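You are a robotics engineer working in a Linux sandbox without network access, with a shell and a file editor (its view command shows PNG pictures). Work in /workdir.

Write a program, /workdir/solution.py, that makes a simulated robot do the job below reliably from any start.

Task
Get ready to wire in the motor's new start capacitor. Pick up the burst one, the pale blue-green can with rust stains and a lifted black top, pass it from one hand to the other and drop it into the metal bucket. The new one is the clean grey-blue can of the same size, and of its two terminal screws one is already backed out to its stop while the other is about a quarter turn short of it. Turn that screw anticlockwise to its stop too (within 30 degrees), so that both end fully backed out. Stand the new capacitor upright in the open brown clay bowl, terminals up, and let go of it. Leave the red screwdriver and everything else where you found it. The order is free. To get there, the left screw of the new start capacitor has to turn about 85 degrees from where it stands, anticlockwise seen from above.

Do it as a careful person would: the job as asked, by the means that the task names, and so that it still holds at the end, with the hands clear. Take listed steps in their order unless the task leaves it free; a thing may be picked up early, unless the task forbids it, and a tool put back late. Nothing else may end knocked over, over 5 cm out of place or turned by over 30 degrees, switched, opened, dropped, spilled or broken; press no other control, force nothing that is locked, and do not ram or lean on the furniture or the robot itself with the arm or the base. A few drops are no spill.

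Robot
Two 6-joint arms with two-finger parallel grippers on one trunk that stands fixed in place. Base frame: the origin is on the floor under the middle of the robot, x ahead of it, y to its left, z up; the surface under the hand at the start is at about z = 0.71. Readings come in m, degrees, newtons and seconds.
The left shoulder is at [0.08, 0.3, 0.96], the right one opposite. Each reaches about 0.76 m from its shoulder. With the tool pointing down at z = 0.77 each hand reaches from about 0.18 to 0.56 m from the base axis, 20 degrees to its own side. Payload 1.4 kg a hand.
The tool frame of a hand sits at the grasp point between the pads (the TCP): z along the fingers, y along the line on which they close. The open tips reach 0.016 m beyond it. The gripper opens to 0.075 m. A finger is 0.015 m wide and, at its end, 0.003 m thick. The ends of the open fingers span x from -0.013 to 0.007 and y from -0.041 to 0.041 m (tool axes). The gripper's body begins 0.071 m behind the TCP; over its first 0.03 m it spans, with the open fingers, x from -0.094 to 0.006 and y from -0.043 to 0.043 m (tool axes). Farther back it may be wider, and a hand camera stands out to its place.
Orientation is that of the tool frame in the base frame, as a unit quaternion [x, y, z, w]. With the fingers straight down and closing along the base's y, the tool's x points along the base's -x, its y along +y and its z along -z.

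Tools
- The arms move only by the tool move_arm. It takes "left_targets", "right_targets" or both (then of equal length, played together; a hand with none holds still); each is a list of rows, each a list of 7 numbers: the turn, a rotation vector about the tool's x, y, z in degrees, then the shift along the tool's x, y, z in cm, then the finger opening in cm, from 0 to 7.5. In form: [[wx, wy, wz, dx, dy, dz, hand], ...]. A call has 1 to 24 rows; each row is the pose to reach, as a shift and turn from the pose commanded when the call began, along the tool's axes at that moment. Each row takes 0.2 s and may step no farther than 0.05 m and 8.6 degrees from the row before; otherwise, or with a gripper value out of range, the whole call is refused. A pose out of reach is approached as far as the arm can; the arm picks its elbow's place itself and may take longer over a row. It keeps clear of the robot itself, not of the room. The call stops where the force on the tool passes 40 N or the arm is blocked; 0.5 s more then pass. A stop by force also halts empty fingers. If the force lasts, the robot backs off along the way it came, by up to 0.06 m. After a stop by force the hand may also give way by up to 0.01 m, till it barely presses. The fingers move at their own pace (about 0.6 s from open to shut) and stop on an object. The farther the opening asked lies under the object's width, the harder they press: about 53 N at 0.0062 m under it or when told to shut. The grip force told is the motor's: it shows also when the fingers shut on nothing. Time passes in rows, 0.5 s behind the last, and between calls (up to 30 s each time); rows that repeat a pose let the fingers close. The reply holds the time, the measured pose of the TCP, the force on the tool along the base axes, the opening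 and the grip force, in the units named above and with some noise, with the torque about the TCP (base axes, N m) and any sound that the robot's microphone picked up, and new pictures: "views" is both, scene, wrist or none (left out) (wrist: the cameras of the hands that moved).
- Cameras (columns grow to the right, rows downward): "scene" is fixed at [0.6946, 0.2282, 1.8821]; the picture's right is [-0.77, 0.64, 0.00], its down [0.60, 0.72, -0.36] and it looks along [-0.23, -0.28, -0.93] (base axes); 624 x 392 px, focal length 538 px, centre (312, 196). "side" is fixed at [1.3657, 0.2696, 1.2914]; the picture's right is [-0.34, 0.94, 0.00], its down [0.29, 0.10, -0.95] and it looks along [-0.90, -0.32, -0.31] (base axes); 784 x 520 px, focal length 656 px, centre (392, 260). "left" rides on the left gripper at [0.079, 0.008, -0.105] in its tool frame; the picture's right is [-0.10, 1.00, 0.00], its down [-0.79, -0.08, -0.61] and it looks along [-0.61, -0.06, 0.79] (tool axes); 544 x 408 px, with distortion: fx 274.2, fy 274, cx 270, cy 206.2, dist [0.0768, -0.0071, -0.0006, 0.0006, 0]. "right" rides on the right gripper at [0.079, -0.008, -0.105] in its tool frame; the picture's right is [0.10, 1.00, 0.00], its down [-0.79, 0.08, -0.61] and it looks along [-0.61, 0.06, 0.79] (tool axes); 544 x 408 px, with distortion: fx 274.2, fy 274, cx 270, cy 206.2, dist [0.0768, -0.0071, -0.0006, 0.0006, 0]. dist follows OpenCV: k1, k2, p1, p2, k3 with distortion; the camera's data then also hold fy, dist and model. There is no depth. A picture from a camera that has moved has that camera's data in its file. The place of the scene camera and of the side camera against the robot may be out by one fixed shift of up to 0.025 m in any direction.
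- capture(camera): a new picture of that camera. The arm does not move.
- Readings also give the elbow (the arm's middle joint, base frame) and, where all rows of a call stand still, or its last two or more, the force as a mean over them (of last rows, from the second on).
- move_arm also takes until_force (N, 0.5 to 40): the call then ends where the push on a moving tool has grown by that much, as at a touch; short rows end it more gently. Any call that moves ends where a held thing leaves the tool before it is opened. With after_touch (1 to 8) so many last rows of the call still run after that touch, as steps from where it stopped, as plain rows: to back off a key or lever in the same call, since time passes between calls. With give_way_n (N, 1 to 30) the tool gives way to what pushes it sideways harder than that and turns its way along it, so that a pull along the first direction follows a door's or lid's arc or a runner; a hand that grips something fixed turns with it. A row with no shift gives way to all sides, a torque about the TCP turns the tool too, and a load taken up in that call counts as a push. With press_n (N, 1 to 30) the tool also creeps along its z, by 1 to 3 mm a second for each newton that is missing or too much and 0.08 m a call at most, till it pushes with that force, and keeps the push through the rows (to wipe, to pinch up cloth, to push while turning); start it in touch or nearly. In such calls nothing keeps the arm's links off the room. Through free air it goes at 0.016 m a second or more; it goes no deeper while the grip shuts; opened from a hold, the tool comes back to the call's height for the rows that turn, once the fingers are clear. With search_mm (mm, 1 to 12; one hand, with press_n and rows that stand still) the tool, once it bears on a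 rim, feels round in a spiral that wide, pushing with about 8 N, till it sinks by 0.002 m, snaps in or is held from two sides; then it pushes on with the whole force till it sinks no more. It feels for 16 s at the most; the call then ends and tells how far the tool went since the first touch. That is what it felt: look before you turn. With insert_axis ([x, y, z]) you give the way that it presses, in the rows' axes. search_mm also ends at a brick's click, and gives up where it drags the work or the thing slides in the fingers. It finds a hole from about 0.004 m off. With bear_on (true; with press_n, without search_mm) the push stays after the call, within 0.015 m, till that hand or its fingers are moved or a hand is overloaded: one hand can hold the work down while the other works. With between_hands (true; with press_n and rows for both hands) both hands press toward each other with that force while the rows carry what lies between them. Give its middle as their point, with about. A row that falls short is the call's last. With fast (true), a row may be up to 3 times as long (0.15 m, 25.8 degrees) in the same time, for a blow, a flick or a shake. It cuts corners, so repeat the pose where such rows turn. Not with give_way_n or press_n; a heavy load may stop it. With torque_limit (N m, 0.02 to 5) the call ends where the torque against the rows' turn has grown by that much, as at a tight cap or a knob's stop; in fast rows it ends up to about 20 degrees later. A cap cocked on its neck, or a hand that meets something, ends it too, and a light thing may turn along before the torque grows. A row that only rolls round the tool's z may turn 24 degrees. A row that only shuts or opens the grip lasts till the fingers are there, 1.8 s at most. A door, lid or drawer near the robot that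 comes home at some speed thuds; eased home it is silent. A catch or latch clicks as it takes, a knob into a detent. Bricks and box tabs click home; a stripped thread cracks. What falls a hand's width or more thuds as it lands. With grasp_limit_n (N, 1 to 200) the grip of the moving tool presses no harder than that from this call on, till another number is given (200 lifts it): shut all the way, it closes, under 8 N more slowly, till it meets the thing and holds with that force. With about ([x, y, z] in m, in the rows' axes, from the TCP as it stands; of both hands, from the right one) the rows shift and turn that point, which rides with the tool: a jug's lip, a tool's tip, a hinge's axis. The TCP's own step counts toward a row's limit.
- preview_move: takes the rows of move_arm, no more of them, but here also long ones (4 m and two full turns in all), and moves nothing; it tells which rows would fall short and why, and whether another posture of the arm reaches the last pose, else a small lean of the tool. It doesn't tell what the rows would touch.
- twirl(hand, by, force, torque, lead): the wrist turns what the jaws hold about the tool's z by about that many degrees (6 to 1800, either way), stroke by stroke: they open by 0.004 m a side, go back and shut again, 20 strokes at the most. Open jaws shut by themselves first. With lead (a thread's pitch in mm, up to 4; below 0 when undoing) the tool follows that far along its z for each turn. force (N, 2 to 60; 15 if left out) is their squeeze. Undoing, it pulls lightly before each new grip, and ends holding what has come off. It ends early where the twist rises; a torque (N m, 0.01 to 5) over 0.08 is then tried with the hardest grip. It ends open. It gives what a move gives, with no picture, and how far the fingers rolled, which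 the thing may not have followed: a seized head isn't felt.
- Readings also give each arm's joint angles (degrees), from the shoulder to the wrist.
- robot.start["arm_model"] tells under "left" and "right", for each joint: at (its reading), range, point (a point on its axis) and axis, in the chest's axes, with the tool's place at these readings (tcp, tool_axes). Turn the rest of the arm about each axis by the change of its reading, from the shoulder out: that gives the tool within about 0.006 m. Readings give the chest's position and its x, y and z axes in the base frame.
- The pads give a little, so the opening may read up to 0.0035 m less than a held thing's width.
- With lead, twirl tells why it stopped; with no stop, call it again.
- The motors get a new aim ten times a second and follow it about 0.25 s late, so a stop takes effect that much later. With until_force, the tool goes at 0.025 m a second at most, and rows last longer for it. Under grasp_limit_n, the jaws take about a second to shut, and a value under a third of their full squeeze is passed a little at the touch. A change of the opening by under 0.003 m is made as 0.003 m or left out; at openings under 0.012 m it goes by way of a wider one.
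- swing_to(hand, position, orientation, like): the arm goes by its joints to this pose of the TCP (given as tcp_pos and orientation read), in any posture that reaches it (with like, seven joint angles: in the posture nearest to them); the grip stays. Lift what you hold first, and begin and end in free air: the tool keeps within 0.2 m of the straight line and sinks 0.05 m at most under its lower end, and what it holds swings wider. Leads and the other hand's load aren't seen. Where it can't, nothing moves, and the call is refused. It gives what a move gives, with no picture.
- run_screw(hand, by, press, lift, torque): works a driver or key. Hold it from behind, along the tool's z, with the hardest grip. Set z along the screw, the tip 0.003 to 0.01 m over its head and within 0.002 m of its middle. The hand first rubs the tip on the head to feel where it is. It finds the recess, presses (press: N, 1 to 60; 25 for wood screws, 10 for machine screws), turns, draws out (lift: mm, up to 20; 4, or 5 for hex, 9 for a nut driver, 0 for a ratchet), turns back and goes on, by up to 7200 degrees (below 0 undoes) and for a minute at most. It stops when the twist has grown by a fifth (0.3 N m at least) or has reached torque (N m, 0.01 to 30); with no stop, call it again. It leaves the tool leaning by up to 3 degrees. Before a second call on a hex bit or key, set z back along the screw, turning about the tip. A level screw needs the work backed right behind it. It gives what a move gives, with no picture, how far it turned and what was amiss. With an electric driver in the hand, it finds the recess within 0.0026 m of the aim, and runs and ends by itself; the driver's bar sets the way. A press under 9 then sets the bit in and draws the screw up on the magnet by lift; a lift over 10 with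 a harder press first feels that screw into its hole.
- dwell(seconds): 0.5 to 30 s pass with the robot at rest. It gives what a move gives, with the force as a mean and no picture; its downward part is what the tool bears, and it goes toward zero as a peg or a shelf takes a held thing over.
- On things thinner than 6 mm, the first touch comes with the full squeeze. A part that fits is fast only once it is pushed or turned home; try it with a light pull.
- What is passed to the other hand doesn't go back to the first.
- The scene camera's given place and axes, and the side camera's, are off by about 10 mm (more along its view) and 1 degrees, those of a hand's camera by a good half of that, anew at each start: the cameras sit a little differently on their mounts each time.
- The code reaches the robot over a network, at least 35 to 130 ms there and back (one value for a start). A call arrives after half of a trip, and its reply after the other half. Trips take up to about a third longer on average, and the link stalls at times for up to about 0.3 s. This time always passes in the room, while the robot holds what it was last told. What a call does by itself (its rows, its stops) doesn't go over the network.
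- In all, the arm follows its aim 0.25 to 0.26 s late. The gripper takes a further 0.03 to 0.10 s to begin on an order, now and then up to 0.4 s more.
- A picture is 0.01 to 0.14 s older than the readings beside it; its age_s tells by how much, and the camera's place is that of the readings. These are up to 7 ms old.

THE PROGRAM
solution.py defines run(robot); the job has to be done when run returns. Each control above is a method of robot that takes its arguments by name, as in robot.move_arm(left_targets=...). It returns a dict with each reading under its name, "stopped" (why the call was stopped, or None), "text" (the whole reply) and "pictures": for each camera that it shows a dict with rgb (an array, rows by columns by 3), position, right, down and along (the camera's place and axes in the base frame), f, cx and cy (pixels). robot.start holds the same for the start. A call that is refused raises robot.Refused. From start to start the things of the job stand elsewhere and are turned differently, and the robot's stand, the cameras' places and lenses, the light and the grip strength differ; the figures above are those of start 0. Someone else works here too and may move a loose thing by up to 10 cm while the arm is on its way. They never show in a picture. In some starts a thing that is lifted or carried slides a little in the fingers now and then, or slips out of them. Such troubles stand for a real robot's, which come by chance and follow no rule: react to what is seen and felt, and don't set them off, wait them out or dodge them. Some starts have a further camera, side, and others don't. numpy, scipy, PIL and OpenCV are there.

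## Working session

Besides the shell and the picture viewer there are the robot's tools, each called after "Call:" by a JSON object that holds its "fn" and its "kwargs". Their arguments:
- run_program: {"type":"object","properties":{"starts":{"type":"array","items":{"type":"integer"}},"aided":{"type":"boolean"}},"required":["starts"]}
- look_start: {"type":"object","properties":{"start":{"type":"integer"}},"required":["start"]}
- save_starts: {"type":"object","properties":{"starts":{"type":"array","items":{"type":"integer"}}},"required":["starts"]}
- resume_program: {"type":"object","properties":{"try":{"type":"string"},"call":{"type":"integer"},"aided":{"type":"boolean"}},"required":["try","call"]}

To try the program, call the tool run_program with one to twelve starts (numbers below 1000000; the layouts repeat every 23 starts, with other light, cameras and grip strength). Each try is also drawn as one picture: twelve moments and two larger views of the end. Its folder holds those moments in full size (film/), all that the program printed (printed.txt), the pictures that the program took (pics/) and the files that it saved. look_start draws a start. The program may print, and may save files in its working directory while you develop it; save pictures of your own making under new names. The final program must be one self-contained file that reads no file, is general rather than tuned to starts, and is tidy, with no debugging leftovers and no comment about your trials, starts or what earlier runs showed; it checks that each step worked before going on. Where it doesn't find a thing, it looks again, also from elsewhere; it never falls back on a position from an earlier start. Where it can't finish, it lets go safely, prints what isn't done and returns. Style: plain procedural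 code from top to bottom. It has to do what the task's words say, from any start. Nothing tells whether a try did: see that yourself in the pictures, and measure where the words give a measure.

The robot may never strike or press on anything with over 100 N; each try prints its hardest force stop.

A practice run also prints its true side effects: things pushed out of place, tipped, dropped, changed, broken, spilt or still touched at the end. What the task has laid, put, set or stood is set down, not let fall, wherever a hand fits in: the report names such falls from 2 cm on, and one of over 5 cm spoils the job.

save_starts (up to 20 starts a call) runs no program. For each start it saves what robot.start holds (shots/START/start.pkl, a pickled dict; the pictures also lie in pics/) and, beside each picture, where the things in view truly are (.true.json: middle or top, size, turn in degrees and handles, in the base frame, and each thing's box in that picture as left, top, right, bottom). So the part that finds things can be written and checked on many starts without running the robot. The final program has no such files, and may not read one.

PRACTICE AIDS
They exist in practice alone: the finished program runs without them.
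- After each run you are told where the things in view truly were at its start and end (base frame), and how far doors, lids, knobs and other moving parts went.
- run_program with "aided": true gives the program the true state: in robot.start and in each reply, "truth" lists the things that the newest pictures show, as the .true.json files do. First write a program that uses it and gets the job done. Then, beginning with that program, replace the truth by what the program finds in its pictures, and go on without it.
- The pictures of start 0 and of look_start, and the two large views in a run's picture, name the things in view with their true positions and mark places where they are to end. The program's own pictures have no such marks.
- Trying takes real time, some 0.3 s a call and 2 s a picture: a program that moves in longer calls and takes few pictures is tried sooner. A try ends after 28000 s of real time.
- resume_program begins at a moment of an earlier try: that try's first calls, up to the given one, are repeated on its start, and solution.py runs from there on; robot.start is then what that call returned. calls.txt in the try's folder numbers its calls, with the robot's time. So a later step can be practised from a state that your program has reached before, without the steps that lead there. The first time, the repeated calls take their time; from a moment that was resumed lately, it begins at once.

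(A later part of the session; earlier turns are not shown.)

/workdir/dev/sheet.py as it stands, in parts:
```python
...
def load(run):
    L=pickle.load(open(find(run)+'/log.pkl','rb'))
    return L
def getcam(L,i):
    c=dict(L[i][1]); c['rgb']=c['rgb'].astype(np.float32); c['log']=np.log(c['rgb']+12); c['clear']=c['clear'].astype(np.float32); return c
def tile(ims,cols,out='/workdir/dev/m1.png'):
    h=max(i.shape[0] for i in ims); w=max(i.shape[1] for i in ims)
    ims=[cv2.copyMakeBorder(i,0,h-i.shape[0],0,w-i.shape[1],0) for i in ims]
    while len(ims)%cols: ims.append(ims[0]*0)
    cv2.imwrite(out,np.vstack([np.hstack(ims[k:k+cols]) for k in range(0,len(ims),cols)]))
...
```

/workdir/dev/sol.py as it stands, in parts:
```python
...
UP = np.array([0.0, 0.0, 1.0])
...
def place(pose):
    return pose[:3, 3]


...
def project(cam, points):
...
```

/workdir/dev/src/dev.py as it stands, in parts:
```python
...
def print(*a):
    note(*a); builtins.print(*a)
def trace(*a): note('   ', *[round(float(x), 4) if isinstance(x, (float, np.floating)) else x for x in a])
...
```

```bash
cd /workdir; cat dev/src/dev.py; cat dev/build.py; cat dev/sheet.py; cat dev/t7.py; ls dev runs | head -150
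```

```text
# ---- development only
import pickle, sys, traceback, builtins
np.set_printoptions(precision=4, suppress=True, linewidth=220)
LOG, COUNT, TRUTH, SPY, LINES = [], [0], [None], [False], []
def note(*a): LINES.append(' '.join(str(x) for x in a))
def print(*a):
    note(*a); builtins.print(*a)
def trace(*a): note('   ', *[round(float(x), 4) if isinstance(x, (float, np.floating)) else x for x in a])
_view, _run, _follow = view, run, follow
def view(job, name):
    cam = _view(job, name)
    keep = {k: v for k, v in cam.items() if k != 'log'}
    keep['rgb'] = cam['rgb'].astype(np.uint8); keep['clear'] = cam['clear'].astype(np.uint8)
    state = {k: pickle.loads(pickle.dumps(v)) for k, v in job.items() if k not in ('robot', 'reply')}
    state['reply'] = {k: v for k, v in job['reply'].items() if k != 'pictures'}
    LOG.append((name, keep, state, TRUTH[0]))
    note(f'  view {len(LOG) - 1} {name} (call {COUNT[0]})')
    return cam
class Spy:
    def __init__(s, r): s.r, s.start, s.Refused = r, r.start, r.Refused
    def capture(s, **k):
        COUNT[0] += 1; rep = s.r.capture(**k); TRUTH[0] = rep.get('truth'); return rep
    def move_arm(s, **k):
        COUNT[0] += 1; rep = s.r.move_arm(**k)
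        extra = [l for l in rep['text'].split('\n') if not l.startswith(('clock', 'left_', 'right_', 'chest', 'right joints', 'left joints', 'stops so far'))]
        if extra: note('  TEXT', ' | '.join(extra)[:330])
        return rep
def follow(job, hand, path, *a, **k):
    who = sys._getframe(1).f_code.co_name + '<' + sys._getframe(2).f_code.co_name
    try: return _follow(job, hand, path, *a, **k)
    finally:
        r = job['reply']; t = tool_pose(job, hand)
        note(f"  {COUNT[0]} t{r['clock']} {hand[0]} {who} p", place(t).round(3), 'err', (1000 * (place(t) - place(job['aim'][hand]))).round(0), turn_between(job['aim'][hand], t).round(1), 'F', r[hand + '_wrist_force'], 'o', r[hand + '_opening'], 'q', joint_angles(job, hand).round(0))
        if SPY[0]:
            view(job, 'scene')
            th = TRUTH[0]['things'] if isinstance(TRUTH[0], dict) else TRUTH[0]
            if job['held'][hand] is not None:
                c = t @ job['held'][hand]; note('      est', place(c), c[:3, 0])
            for x in th or []:
                if x['name'] in ('new start capacitor', 'clay bowl'): note('      TRUE', x['name'], x['centre'], x['yaw'], x['tilt'], x['foot_top_z'])
def run(robot):
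    try: _run(Spy(robot))
    except Exception: print(traceback.format_exc())
    finally:
        pickle.dump(LOG, open('log.pkl', 'wb')); open('trace.txt', 'w').write('\n'.join(LINES) + '\n')
import sys,re,textwrap
def source(final):
    s=''.join(open(f'/workdir/dev/src/{k}.py').read() for k in 'abc')
    lab=open('/workdir/dev/label.b85').read().strip()
    s=s.replace('@LABEL@','\n'.join('    "%s"'%lab[i:i+90] for i in range(0,len(lab),90)))
    if final: return re.sub(r'(?m)^ *trace\(.*\n','',s)
    return s+open('/workdir/dev/src/dev.py').read()
if __name__=='__main__':
    final='final' in sys.argv
    s=source(final)
    for a in sys.argv[1:]:
        if a.endswith('.py'): s+=open(a).read()
    if 'resume' in sys.argv:
        import pickle,base64,glob
        k=sys.argv.index('resume'); run,vid,code=sys.argv[k+1:k+4]
        d=sorted(glob.glob(f'/workdir/runs/{run}*'))[0]
        st=pickle.load(open(d+'/log.pkl','rb'))[int(vid)][2]
        print('call', re.search(rf'view {vid} \w+ \(call (\d+)',open(d+('/trace.txt' if glob.glob(d+'/trace.txt') else '/printed.txt')).read()).group(1), d)
        s+=f"\ndef _run(robot):\n    job=pickle.loads(base64.b64decode({base64.b64encode(pickle.dumps(st))!r})); job['robot']=robot; job.setdefault('edges',dict())\n"+textwrap.indent(code,'    ')+'\n'
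    open('/workdir/solution.py','w').write(s); print(len(s.splitlines()),'lines')
    open('/workdir/dev/sol.py','w').write(source(False))
import pickle,sys,cv2,numpy as np,glob
def find(run): return sorted(glob.glob(f'/workdir/runs/{run}*'))[0]
def load(run):
    L=pickle.load(open(find(run)+'/log.pkl','rb'))
    return L
def getcam(L,i):
    c=dict(L[i][1]); c['rgb']=c['rgb'].astype(np.float32); c['log']=np.log(c['rgb']+12); c['clear']=c['clear'].astype(np.float32); return c
def tile(ims,cols,out='/workdir/dev/m1.png'):
    h=max(i.shape[0] for i in ims); w=max(i.shape[1] for i in ims)
    ims=[cv2.copyMakeBorder(i,0,h-i.shape[0],0,w-i.shape[1],0) for i in ims]
    while len(ims)%cols: ims.append(ims[0]*0)
    cv2.imwrite(out,np.vstack([np.hstack(ims[k:k+cols]) for k in range(0,len(ims),cols)]))
def picture(L,i,scale=1,mask=True):
    name,cam=L[i][:2]; im=cam['rgb'][:,:,::-1].copy()
    if mask: cv2.drawContours(im,cv2.findContours(cam['clear'],cv2.RETR_LIST,cv2.CHAIN_APPROX_NONE)[0],-1,(0,0,255),1)
    im=cv2.resize(im,None,fx=scale,fy=scale,interpolation=cv2.INTER_AREA if scale<1 else cv2.INTER_CUBIC)
    cv2.putText(im,f'{i} {name}',(5,18),0,0.55,(0,255,255),2); return im
if __name__=='__main__':
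    a=sys.argv; L=load(a[1]); ids=[]
    for x in a[4:]:
        ids+= list(range(int(x.split('-')[0]),min(len(L),int(x.split('-')[1])+1))) if '-' in x else [int(x)]
    tile([picture(L,i,float(a[3])) for i in ids or range(len(L))],int(a[2]))
from sheet import *
import sol
from sol import *
np.set_printoptions(precision=3,suppress=True,linewidth=200)
S=pickle.load(open('stand.pkl','rb'))
def top(cam,bowl,radii,reach=0.05):
    RIMS['top']=(0.816,radii)
    import inspect
    src=inspect.getsource(sol.find_rim).replace('0.125',str(reach)); g=dict(vars(sol)); exec(src,g)
    sc,p=g['find_rim'](cam,'top',bowl); del RIMS['top']
    return round(float(sc),2),round(1000*norm((place(p)-place(bowl))[:2]))
R=[(0.018,0.025),(0.025,0.025),(0.017,0.017)]
for run,cam,job,hc,hj in S:
    b=job['seen']['bowl']; L=load(run)
    e=[i for i,x in enumerate(L) if x[0]=='scene' and 'bowl' in x[2]['seen']][2]
    print(run,[top(cam,b,r) for r in R],'empty',[top(getcam(L,e),b,r) for r in R],'hand',top(hc,b,R[0]))
dev:
ba.py
base.py
body_pts.pkl
build.py
cam.py
canfit.py
canx.npy
e1.py
e2.py
e3.py
e4.py
e5.py
ends.py
find.py
kin.py
label.b85
label_full.npy
m1.png
m2.png
mklabel.py
mktpl.py
mont.py
obs.pkl
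ov.py
plan.py
probe_body.py
sheet.py
shots.py
sol.py
src
stand.pkl
summ.py
t.py
t1.py
t2.py
t3.py
t4.py
t5.py
t6.py
t7.py
t8.py
vis.py
zoom.py

runs:
003_start0
004_start1
005_start1
006_start1
007_start1
008_start1
008_start8
009_start1
010_start1
011_start1
012_start1
013_start1
014_start1
014_start4
015_start1
016_start1
017_start49
017_start51
017_start57
017_start62
017_start63
017_start68
018_start1
019_start100
019_start101
019_start102
019_start103
019_start104
019_start62
019_start63
019_start68
```

```bash
cd /workdir; for r in 62 63 68 100 101 103 104; do echo == $r; grep -E "^ +(turn|slot|pinch) |^turn_screw|^Done|^NOT" runs/019_start$r/trace.txt | cut -c1-150; done
```

```text
== 62
Done: the burst capacitor is in the bucket
    pinch 0.0058
    turn 19.9768 [ 1.0235  0.2541 -0.4094] 0.0058
    turn 39.8527 [ 0.9868  0.3383 -0.4864] 0.0058
    turn 60.6278 [ 0.9775  0.7801 -1.1548] 0.0058
    turn 75.8535 [ 0.5017  2.7943 -1.3504] 0.0054
    turn 86.3724 [ 0.2089  2.1579 -1.6558] 0.0058
    turn 91.7309 [-0.0283  1.8107  0.6389] 0.0058
    turn 92.7378 [0.3869 1.4993 6.5063] 0.0058
    slot -5 0.5459 92.7378
Done: the new capacitor's left screw is backed out
Done: the new capacitor stands in the bowl
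== 63
Done: the burst capacitor is in the bucket
    pinch 0.0056
    turn 19.3545 [ 1.3329  0.2061 -0.0044] 0.0056
    turn 39.7442 [ 1.044   0.2129 -0.2201] 0.0056
    turn 59.4109 [ 1.1704  0.2562 -0.3876] 0.0056
    turn 74.6177 [ 1.2074  0.0947 -0.6051] 0.0056
    turn 85.2066 [ 1.2688 -0.0069 -0.7852] 0.0056
    turn 93.2811 [ 1.358  -0.0686 -1.0941] 0.0056
    turn 97.0827 [ 1.3817 -0.1922  2.028 ] 0.0056
    turn 97.701 [1.5913 0.0839 7.4607] 0.0056
    slot 5 0.1562 97.701
Done: the new capacitor's left screw is backed out
NOT done: the new capacitor stands in the bowl
== 68
Done: the burst capacitor is in the bucket
    pinch 0.0056
    turn 18.8711 [ 0.3484 -0.1132  0.2176] 0.0056
    turn 39.1553 [-0.0417  0.0495  0.1166] 0.0056
    turn 59.3053 [-0.0619 -0.0272  0.1106] 0.0056
    turn 74.103 [-0.1518  0.422   0.2997] 0.0056
    turn 84.2466 [-0.2961  0.3864  0.2726] 0.0056
    turn 92.0147 [-0.5955  0.2735  0.1275] 0.0056
    turn 95.7651 [-0.5053  0.2822  3.3458] 0.0056
    turn 96.6182 [-0.32    0.2731  8.3993] 0.0056
    slot 20 0.0817 96.6182
turn_screw: the screw doesn't show yet that it is at its stop
    pinch 0.0056
turn_screw: the new can isn't where it was
    pinch 0.0056
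turn_screw: the new can isn't where it was
    pinch 0.0056
turn_screw: the new can isn't where it was
    pinch 0.0056
turn_screw: the new can isn't where it was
    pinch 0.0056
turn_screw: the new can isn't where it was
    pinch 0.0056
turn_screw: the new can isn't where it was
    pinch 0.0056
turn_screw: the new can isn't where it was
    pinch 0.0056
turn_screw: the new can isn't where it was
    pinch 0.0056
turn_screw: the new can isn't where it was
NOT done: the new capacitor's left screw is backed out
Done: the new capacitor stands in the bowl
== 100
Done: the burst capacitor is in the bucket
    pinch 0.0059
    turn 19.2994 [2.3773 0.3496 0.1067] 0.0059
    turn 39.2178 [2.4406 0.559  0.0347] 0.0059
    turn 59.1993 [2.1939 0.6158 0.1937] 0.0059
    turn 74.0789 [1.9641 0.3593 0.1024] 0.0059
    turn 84.1777 [1.6886 0.243  0.0358] 0.0059
    turn 92.2936 [ 1.3567 -0.0295 -0.2027] 0.0059
    turn 95.5525 [ 1.7627 -0.1084  3.5461] 0.0059
    turn 96.0326 [ 2.0781 -0.1895  8.9442] 0.0059
    slot 5 0.1182 96.0326
turn_screw: the screw doesn't show yet that it is at its stop
turn_screw: the new can isn't where it was
    pinch 0.0059
turn_screw: the new can isn't where it was
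    pinch 0.0059
turn_screw: the new can isn't where it was
    pinch 0.0059
turn_screw: the new can isn't where it was
    pinch 0.0059
turn_screw: the new can isn't where it was
    pinch 0.0059
turn_screw: the new can isn't where it was
    pinch 0.0059
turn_screw: the new can isn't where it was
    pinch 0.0059
turn_screw: the new can isn't where it was
    pinch 0.0059
turn_screw: the new can isn't where it was
NOT done: the new capacitor's left screw is backed out
Done: the new capacitor stands in the bowl
== 101
NOT done: the burst capacitor is in the bucket
    pinch 0.0056
    turn 19.4427 [1.0123 0.0682 0.1223] 0.0056
    turn 39.5012 [2.0318 0.3862 0.1607] 0.0056
    turn 59.3162 [1.9185 0.1943 0.117 ] 0.0056
    turn 74.3309 [2.029  0.2074 0.0488] 0.0056
    turn 84.3664 [ 1.9692 -0.0186 -0.0941] 0.0056
    turn 92.6075 [ 1.6861  0.0759 -0.1015] 0.0056
    turn 97.6899 [1.7354 0.178  1.5575] 0.0056
    turn 98.6728 [2.2652 0.0614 6.9601] 0.0056
    slot 0 0.1249 98.6728
Done: the new capacitor's left screw is backed out
Done: the new capacitor stands in the bowl
== 103
Done: the burst capacitor is in the bucket
    pinch 0.0057
    turn 19.4093 [0.8155 0.1525 0.3315] 0.0057
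    turn 39.6399 [ 0.7962  0.2543 -0.0903] 0.0057
    turn 59.8239 [ 1.0707 -0.0085 -0.1603] 0.0057
    turn 75.1442 [ 1.0899 -0.2431 -0.3446] 0.0057
    turn 84.8568 [ 1.1914 -0.1684 -0.6208] 0.0057
    turn 93.6918 [ 0.748  -0.4231 -1.3806] 0.0057
    turn 96.0643 [ 1.2913 -0.5309  3.0879] 0.0057
    turn 96.9846 [ 1.2084 -0.4638  8.0252] 0.0057
    slot -5 0.103 96.9846
turn_screw: the screw doesn't show yet that it is at its stop
    pinch 0.0057
    turn 97.2065 [ 0.6011 -0.0479 19.1193] 0.0057
    slot -20 0.0901 97.2065
Done: the new capacitor's left screw is backed out
Done: the new capacitor stands in the bowl
== 104
NOT done: the burst capacitor is in the bucket
    pinch 0.0058
    turn 19.029 [1.0818 0.3987 0.1017] 0.0058
    turn 39.1055 [0.6841 0.5404 0.0718] 0.0058
    turn 59.5236 [ 0.4046  0.6395 -0.2368] 0.0058
    turn 75.0096 [-0.0301  0.3307 -0.4957] 0.0058
    turn 85.2346 [-0.3886  0.2516 -0.7415] 0.0058
    turn 93.4985 [-0.7242 -0.0538 -0.9417] 0.0058
    turn 97.2336 [-0.6182 -0.2639  1.9794] 0.0058
    turn 97.7771 [-0.3737 -0.4226  7.5504] 0.0058
    slot 5 0.2234 97.7771
Done: the new capacitor's left screw is backed out
NOT done: the new capacitor stands in the bowl
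```

```bash
cd /workdir; ls shots/0 shots/0/pics; python3 - <<'E'
import json,glob
d=json.load(open(glob.glob('shots/0/pics/*scene*.true.json')[0]))
print(json.dumps(d)[:3000])
E
ls runs/019_start62; cat runs/019_start62/printed.txt; grep -n "view.*scene" runs/019_start62/trace.txt | head -30
```

```text
shots/0:
pics
start.pkl

shots/0/pics:
000_left.json
000_left.png
000_left.true.json
000_right.json
000_right.png
000_right.true.json
000_scene.json
000_scene.png
000_scene.true.json
000_side.json
000_side.png
000_side.true.json
{"time_s": 0.0, "things": [{"name": "burst start capacitor", "centre": [0.511, -0.24, 0.735], "size": [0.05, 0.049, 0.122], "yaw": -90.0, "tilt": 90, "foot_top_z": [0.71, 0.759], "box": [221, 158, 272, 202]}, {"name": "metal bucket", "centre": [0.538, 0.163, 0.84], "size": [0.28, 0.276, 0.26], "yaw": 149.0, "tilt": 0, "foot_top_z": [0.71, 0.97], "box": [279, 225, 445, 391]}, {"name": "new start capacitor", "centre": [0.529, -0.1, 0.735], "size": [0.05, 0.049, 0.118], "yaw": -90.0, "tilt": 90, "foot_top_z": [0.71, 0.759], "box": [253, 206, 304, 251]}, {"name": "clay bowl", "centre": [0.769, -0.229, 0.748], "size": [0.124, 0.121, 0.076], "yaw": 94.0, "tilt": 0, "foot_top_z": [0.71, 0.786], "box": [120, 221, 181, 280]}, {"name": "red screwdriver", "centre": [0.502, -0.447, 0.723], "size": [0.026, 0.026, 0.218], "yaw": -90.0, "tilt": 90, "foot_top_z": [0.71, 0.736], "box": [171, 93, 226, 154]}, {"name": "metal bucket handle", "centre": [0.586, 0.242, 0.945], "handles": [[0.613, 0.288, 0.942]], "moves": "turns", "axis": [-0.86, 0.52, 0.0], "pivot": [0.538, 0.163, 0.95], "now": 93.0, "shut_open": [93.0, -93.0], "box": [277, 290, 448, 392]}]}
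calls.txt
film
film.png
log.pkl
pics
printed.txt
solution.py
trace.txt
Done: the burst capacitor is in the bucket
Done: the new capacitor's left screw is backed out
Done: the new capacitor stands in the bowl
4:  view 0 scene (call 4)
14:  view 3 scene (call 12)
20:  view 5 scene (call 16)
23:  view 6 scene (call 17)
25:  view 7 scene (call 18)
27:  view 8 scene (call 19)
42:  view 11 scene (call 27)
99:  view 21 scene (call 63)
102:  view 22 scene (call 66)
107:  view 23 scene (call 69)
238:  view 47 scene (call 135)
261:  view 51 scene (call 149)
271:  view 54 scene (call 155)
295:  view 57 scene (call 170)
```

```bash
cd /workdir/dev; cat > t9.py <<'E'
from sheet import *
import sol
from sol import *
ims=[]
for run in ['017_start49','017_start51','017_start57','019_start62','019_start63','019_start68','019_start100','019_start101','019_start103','019_start104']:
    L=load(run)
    ids=[i for i,x in enumerate(L) if x[0]=='scene' and x[2]['passed'] and x[2]['held']['left'] is None]
    if not ids: continue
    i=ids[0]; cam=getcam(L,i); b=L[i][2]['seen']['bucket']
    j=[k for k,x in enumerate(L) if x[0]=='scene' and x[2]['passed']][0]
    for k in (j,i):
        c=getcam(L,k)
        p=project(c,place(b)-UP*0.15).astype(int)
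        im=cv2.copyMakeBorder(L[k][1]['rgb'][:,:,::-1],100,100,100,100,0)[p[1]:p[1]+200,p[0]:p[0]+200].copy()
        im=cv2.resize(im,None,fx=1.5,fy=1.5,interpolation=cv2.INTER_CUBIC)
        cv2.putText(im,run[4:]+f' {k}',(3,14),0,0.5,(0,255,255),1); ims.append(im)
tile(ims,4)
E
python3 t9.py
```

```text
(no output)
```

View /workdir/dev/m1.png

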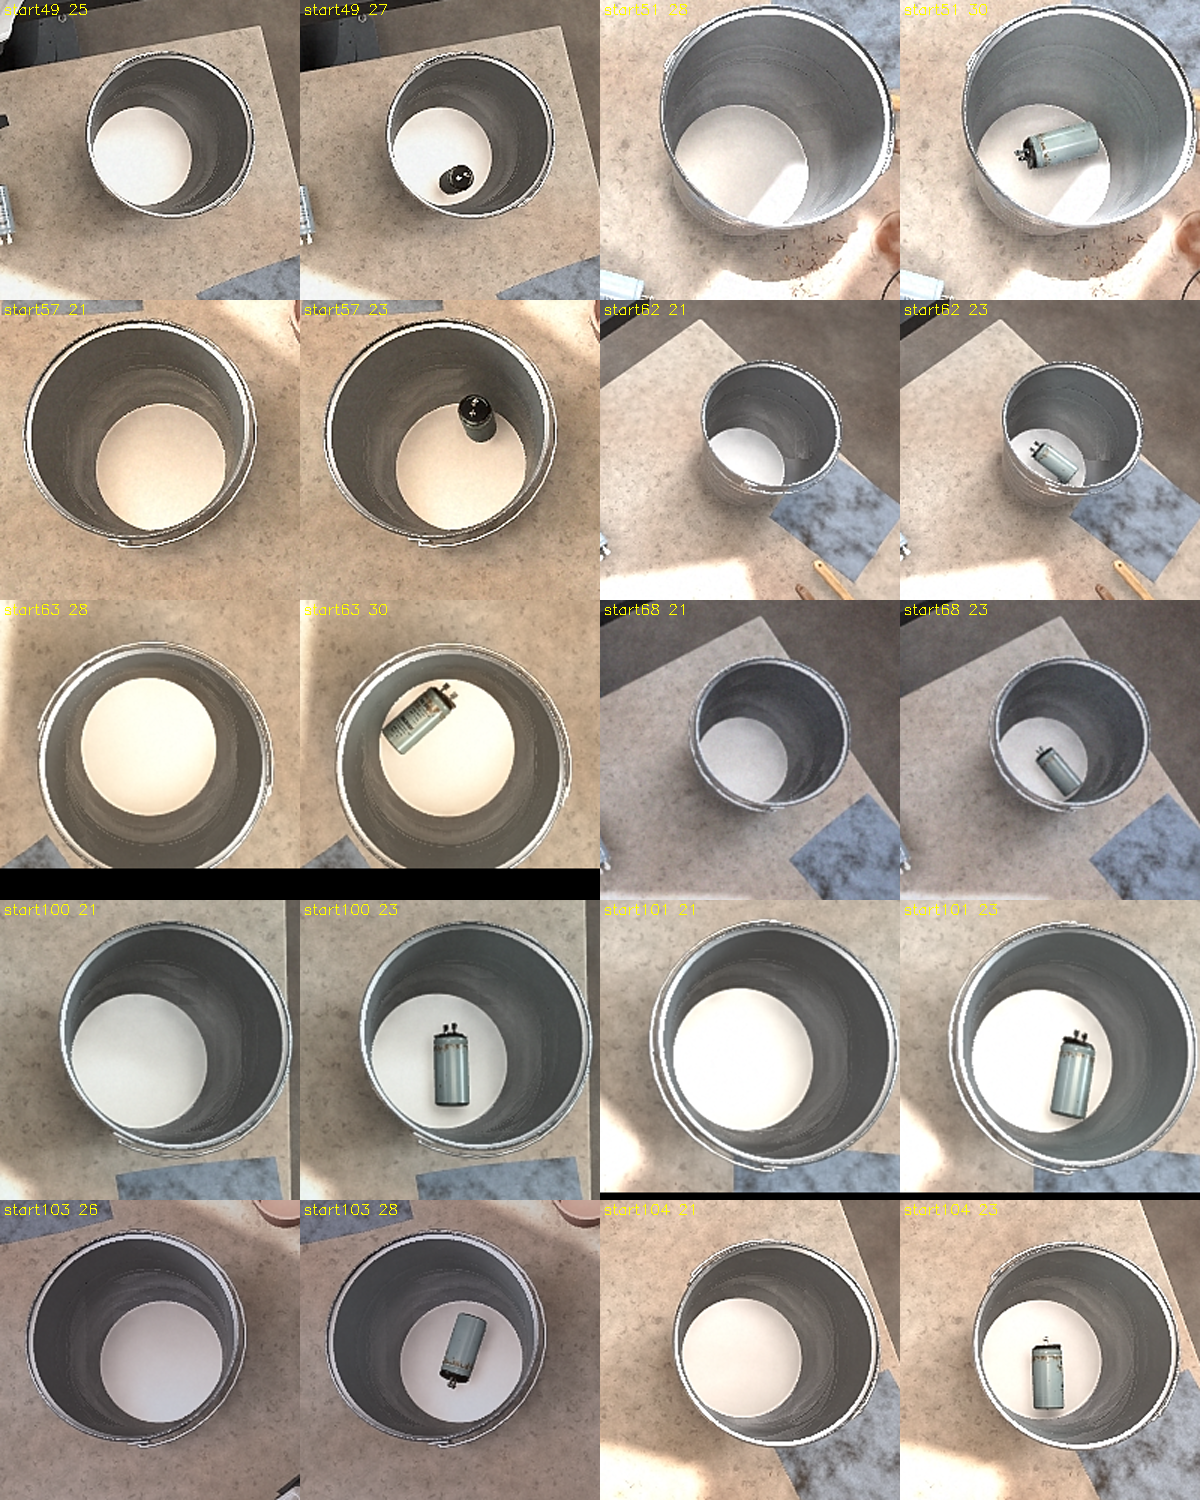

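```bash
cd /workdir/dev; cat > t10.py <<'E'
from sheet import *
import sol
from sol import *
S=pickle.load(open('stand.pkl','rb'))
ims=[]
for run,cam,job,hc,hj in S:
    b=job['seen']['bowl']
    p=project(cam,place(b)).astype(int)
    im=cv2.copyMakeBorder(cam['rgb'].astype(np.uint8)[:,:,::-1],50,50,50,50,0)[p[1]:p[1]+100,p[0]:p[0]+100].copy()
    im=cv2.resize(im,None,fx=2.4,fy=2.4,interpolation=cv2.INTER_CUBIC)
    cv2.putText(im,run[4:],(3,14),0,0.5,(0,255,255),1); ims.append(im)
    ims.append(cv2.resize(hc['rgb'].astype(np.uint8)[:,:,::-1],(320,240),interpolation=cv2.INTER_AREA))
tile(ims,4)
E
python3 t10.py; python3 t7.py
```

```text
019_start62 [(0.61, 3), (0.66, 7), (0.61, 2)] empty [(0.44, 23), (0.5, 15), (0.41, 19)] hand (0.54, 29)
019_start63 [(0.77, 1), (0.87, 2), (0.65, 1)] empty [(0.33, 20), (0.38, 21), (0.29, 26)] hand (0.44, 4)
019_start68 [(0.31, 25), (0.37, 22), (0.26, 25)] empty [(0.27, 29), (0.33, 23), (0.25, 32)] hand (0.15, 47)
019_start100 [(0.74, 11), (0.81, 10), (0.59, 12)] empty [(0.38, 22), (0.4, 21), (0.41, 24)] hand (0.4, 37)
019_start101 [(0.72, 3), (0.8, 3), (0.6, 3)] empty [(0.28, 11), (0.35, 13), (0.35, 34)] hand (0.39, 15)
019_start103 [(0.77, 9), (0.79, 7), (0.74, 9)] empty [(0.26, 22), (0.32, 23), (0.27, 33)] hand (0.14, 47)
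019_start104 [(0.71, 1), (0.82, 2), (0.51, 2)] empty [(0.28, 23), (0.35, 11), (0.25, 28)] hand (0.18, 47)
017_start49 [(0.73, 4), (0.78, 4), (0.62, 5)] empty [(0.35, 33), (0.39, 36), (0.36, 31)] hand (0.44, 25)
017_start57 [(0.8, 8), (0.8, 9), (0.74, 7)] empty [(0.25, 46), (0.32, 45), (0.27, 37)] hand (0.14, 46)
017_start51 [(0.66, 17), (0.72, 16), (0.56, 18)] empty [(0.26, 11), (0.33, 14), (0.24, 31)] hand (0.53, 11)
017_start62 [(0.54, 5), (0.57, 7), (0.57, 4)] empty [(0.43, 16), (0.5, 16), (0.41, 19)] hand (0.51, 20)
017_start68 [(0.36, 24), (0.44, 22), (0.3, 29)] empty [(0.27, 28), (0.33, 23), (0.24, 31)] hand (0.15, 33)
```

View /workdir/dev/m1.png

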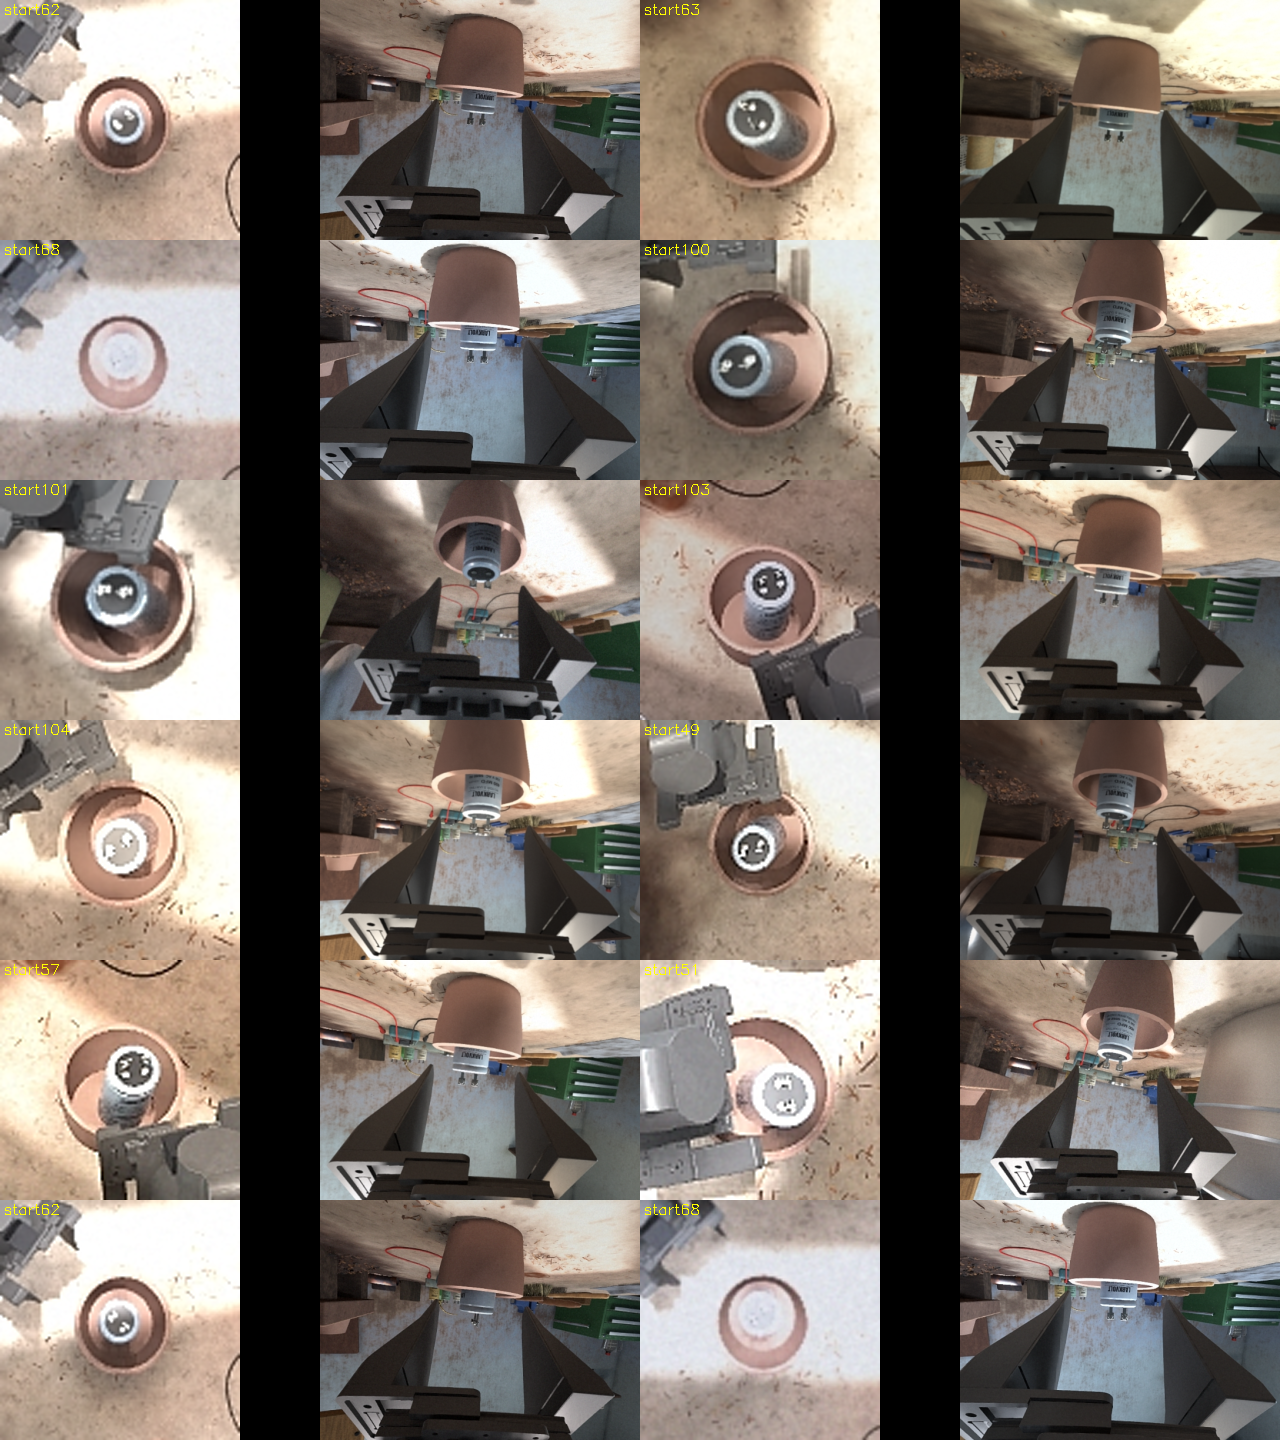

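```bash
cd /workdir; python3 - <<'E'
import glob,re,numpy as np
for f in sorted(glob.glob('runs/01[79]*/trace.txt')+glob.glob('runs/017*/printed.txt')):
    t=open(f).read().split('\n'); out=[]
    for i,l in enumerate(t):
        m=re.match(r' +outline (\w+) \[(.*?)\] \[(.*?)\] ([\d.]+)',l)
        if m:
            g,c=np.array(m[2].split(),float),np.array(m[3].split(),float)
            idl=next(x for x in t[i:] if 'identify' in x).split()
            if float(m[4])<0.88 : out.append(f"{m[1][0]} sh{float(m[4]):.2f} away{np.linalg.norm(g-c):.3f} {c.round(2)} b{float(idl[2]):.2f} g{float(idl[3]):.3f} {idl[4][0]}")
    print(f, sum('outline' in l for l in t)); 
    for o in sorted(set(out))[:14]: print('   ',o)
E
```

```text
runs/017_start49/printed.txt 14
runs/017_start51/printed.txt 23
    b sh0.68 away0.066 [ 0.48 -0.17  0.74] b0.23 g0.040 F
    b sh0.76 away0.019 [ 0.5  -0.23  0.73] b0.29 g0.035 F
    b sh0.84 away0.002 [ 0.49 -0.16  0.73] b0.32 g0.049 F
runs/017_start57/printed.txt 11
    n sh0.70 away0.003 [ 0.77 -0.05  0.78] b0.34 g-0.007 F
runs/017_start62/printed.txt 23
    n sh0.74 away0.007 [ 0.79 -0.1   0.76] b0.23 g-0.021 F
runs/017_start63/printed.txt 6
runs/017_start68/printed.txt 34
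    n sh0.80 away0.012 [ 0.78 -0.06  0.76] b0.36 g-0.011 F
runs/019_start100/trace.txt 26
runs/019_start101/trace.txt 149
    b sh0.61 away0.020 [ 0.53 -0.1   0.72] b0.33 g0.004 F
    b sh0.61 away0.022 [ 0.53 -0.1   0.71] b0.32 g0.004 F
    b sh0.61 away0.080 [ 0.52 -0.1   0.73] b0.39 g0.015 F
    b sh0.61 away0.102 [ 0.5  -0.1   0.74] b0.26 g0.001 F
    b sh0.62 away0.008 [ 0.53 -0.1   0.73] b0.34 g0.009 F
    b sh0.62 away0.037 [ 0.49 -0.1   0.72] b0.24 g-0.001 F
    b sh0.63 away0.021 [ 0.53 -0.1   0.72] b0.34 g0.002 F
    b sh0.63 away0.080 [ 0.52 -0.1   0.72] b0.37 g0.018 F
    b sh0.63 away0.080 [ 0.52 -0.1   0.72] b0.37 g0.020 F
    b sh0.64 away0.080 [ 0.52 -0.1   0.72] b0.36 g0.018 F
    b sh0.64 away0.080 [ 0.52 -0.1   0.72] b0.38 g0.016 F
    b sh0.65 away0.079 [ 0.52 -0.1   0.72] b0.38 g0.018 F
    b sh0.66 away0.080 [ 0.52 -0.1   0.72] b0.39 g0.015 F
    b sh0.67 away0.037 [ 0.49 -0.1   0.72] b0.24 g0.006 F
runs/019_start102/trace.txt 0
runs/019_start103/trace.txt 17
    n sh0.70 away0.005 [ 0.77 -0.05  0.78] b0.35 g0.004 F
runs/019_start104/trace.txt 233
    b sh0.60 away0.046 [ 0.53 -0.06  0.71] b0.33 g0.008 F
    b sh0.60 away0.130 [ 0.49 -0.07  0.76] b0.29 g0.003 F
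    b sh0.60 away0.174 [0.66 0.06 0.76] b0.20 g-0.001 F
    b sh0.61 away0.045 [ 0.53 -0.06  0.71] b0.33 g0.005 F
    b sh0.61 away0.045 [ 0.53 -0.06  0.71] b0.33 g0.006 F
    b sh0.61 away0.122 [ 0.48 -0.07  0.77] b0.30 g0.004 F
    b sh0.61 away0.133 [ 0.65 -0.01  0.76] b0.00 g0.000 F
    b sh0.61 away0.175 [0.66 0.05 0.76] b0.21 g0.003 F
    b sh0.61 away0.175 [0.66 0.06 0.76] b0.00 g0.000 F
    b sh0.61 away0.176 [0.66 0.06 0.76] b0.00 g0.000 F
    b sh0.62 away0.012 [0.67 0.16 0.72] b0.25 g-0.011 F
    b sh0.62 away0.018 [ 0.67 -0.    0.73] b0.00 g0.000 F
    b sh0.62 away0.045 [ 0.53 -0.06  0.71] b0.33 g0.005 F
    b sh0.62 away0.046 [ 0.53 -0.06  0.71] b0.33 g0.006 F
runs/019_start62/trace.txt 11
    n sh0.80 away0.007 [ 0.8  -0.09  0.76] b0.22 g-0.030 F
runs/019_start63/trace.txt 28
    b sh0.67 away0.164 [ 0.63 -0.09  0.74] b0.28 g0.003 F
    b sh0.77 away0.132 [ 0.57 -0.1   0.75] b0.26 g0.005 F
    b sh0.78 away0.180 [ 0.64 -0.07  0.73] b0.22 g0.005 F
    n sh0.60 away0.237 [ 0.6  -0.2   0.77] b0.00 g0.000 F
    n sh0.66 away0.242 [ 0.6  -0.17  0.78] b0.21 g-0.002 F
    n sh0.67 away0.192 [ 0.7  -0.31  0.73] b0.00 g0.000 F
    n sh0.68 away0.180 [ 0.69 -0.31  0.74] b0.11 g0.010 F
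    n sh0.68 away0.193 [ 0.7  -0.31  0.73] b0.00 g0.000 F
    n sh0.68 away0.232 [ 0.59 -0.18  0.79] b0.00 g0.000 F
    n sh0.68 away0.234 [ 0.6  -0.17  0.79] b0.15 g0.014 F
    n sh0.68 away0.241 [ 0.6  -0.17  0.79] b0.00 g0.000 F
    n sh0.69 away0.238 [ 0.6  -0.17  0.79] b0.14 g0.016 F
    n sh0.72 away0.229 [ 0.59 -0.18  0.79] b0.21 g-0.001 F
    n sh0.75 away0.240 [ 0.6  -0.17  0.79] b0.21 g-0.002 F
runs/019_start68/trace.txt 33
    n sh0.72 away0.008 [ 0.79 -0.05  0.76] b0.35 g-0.015 F
```

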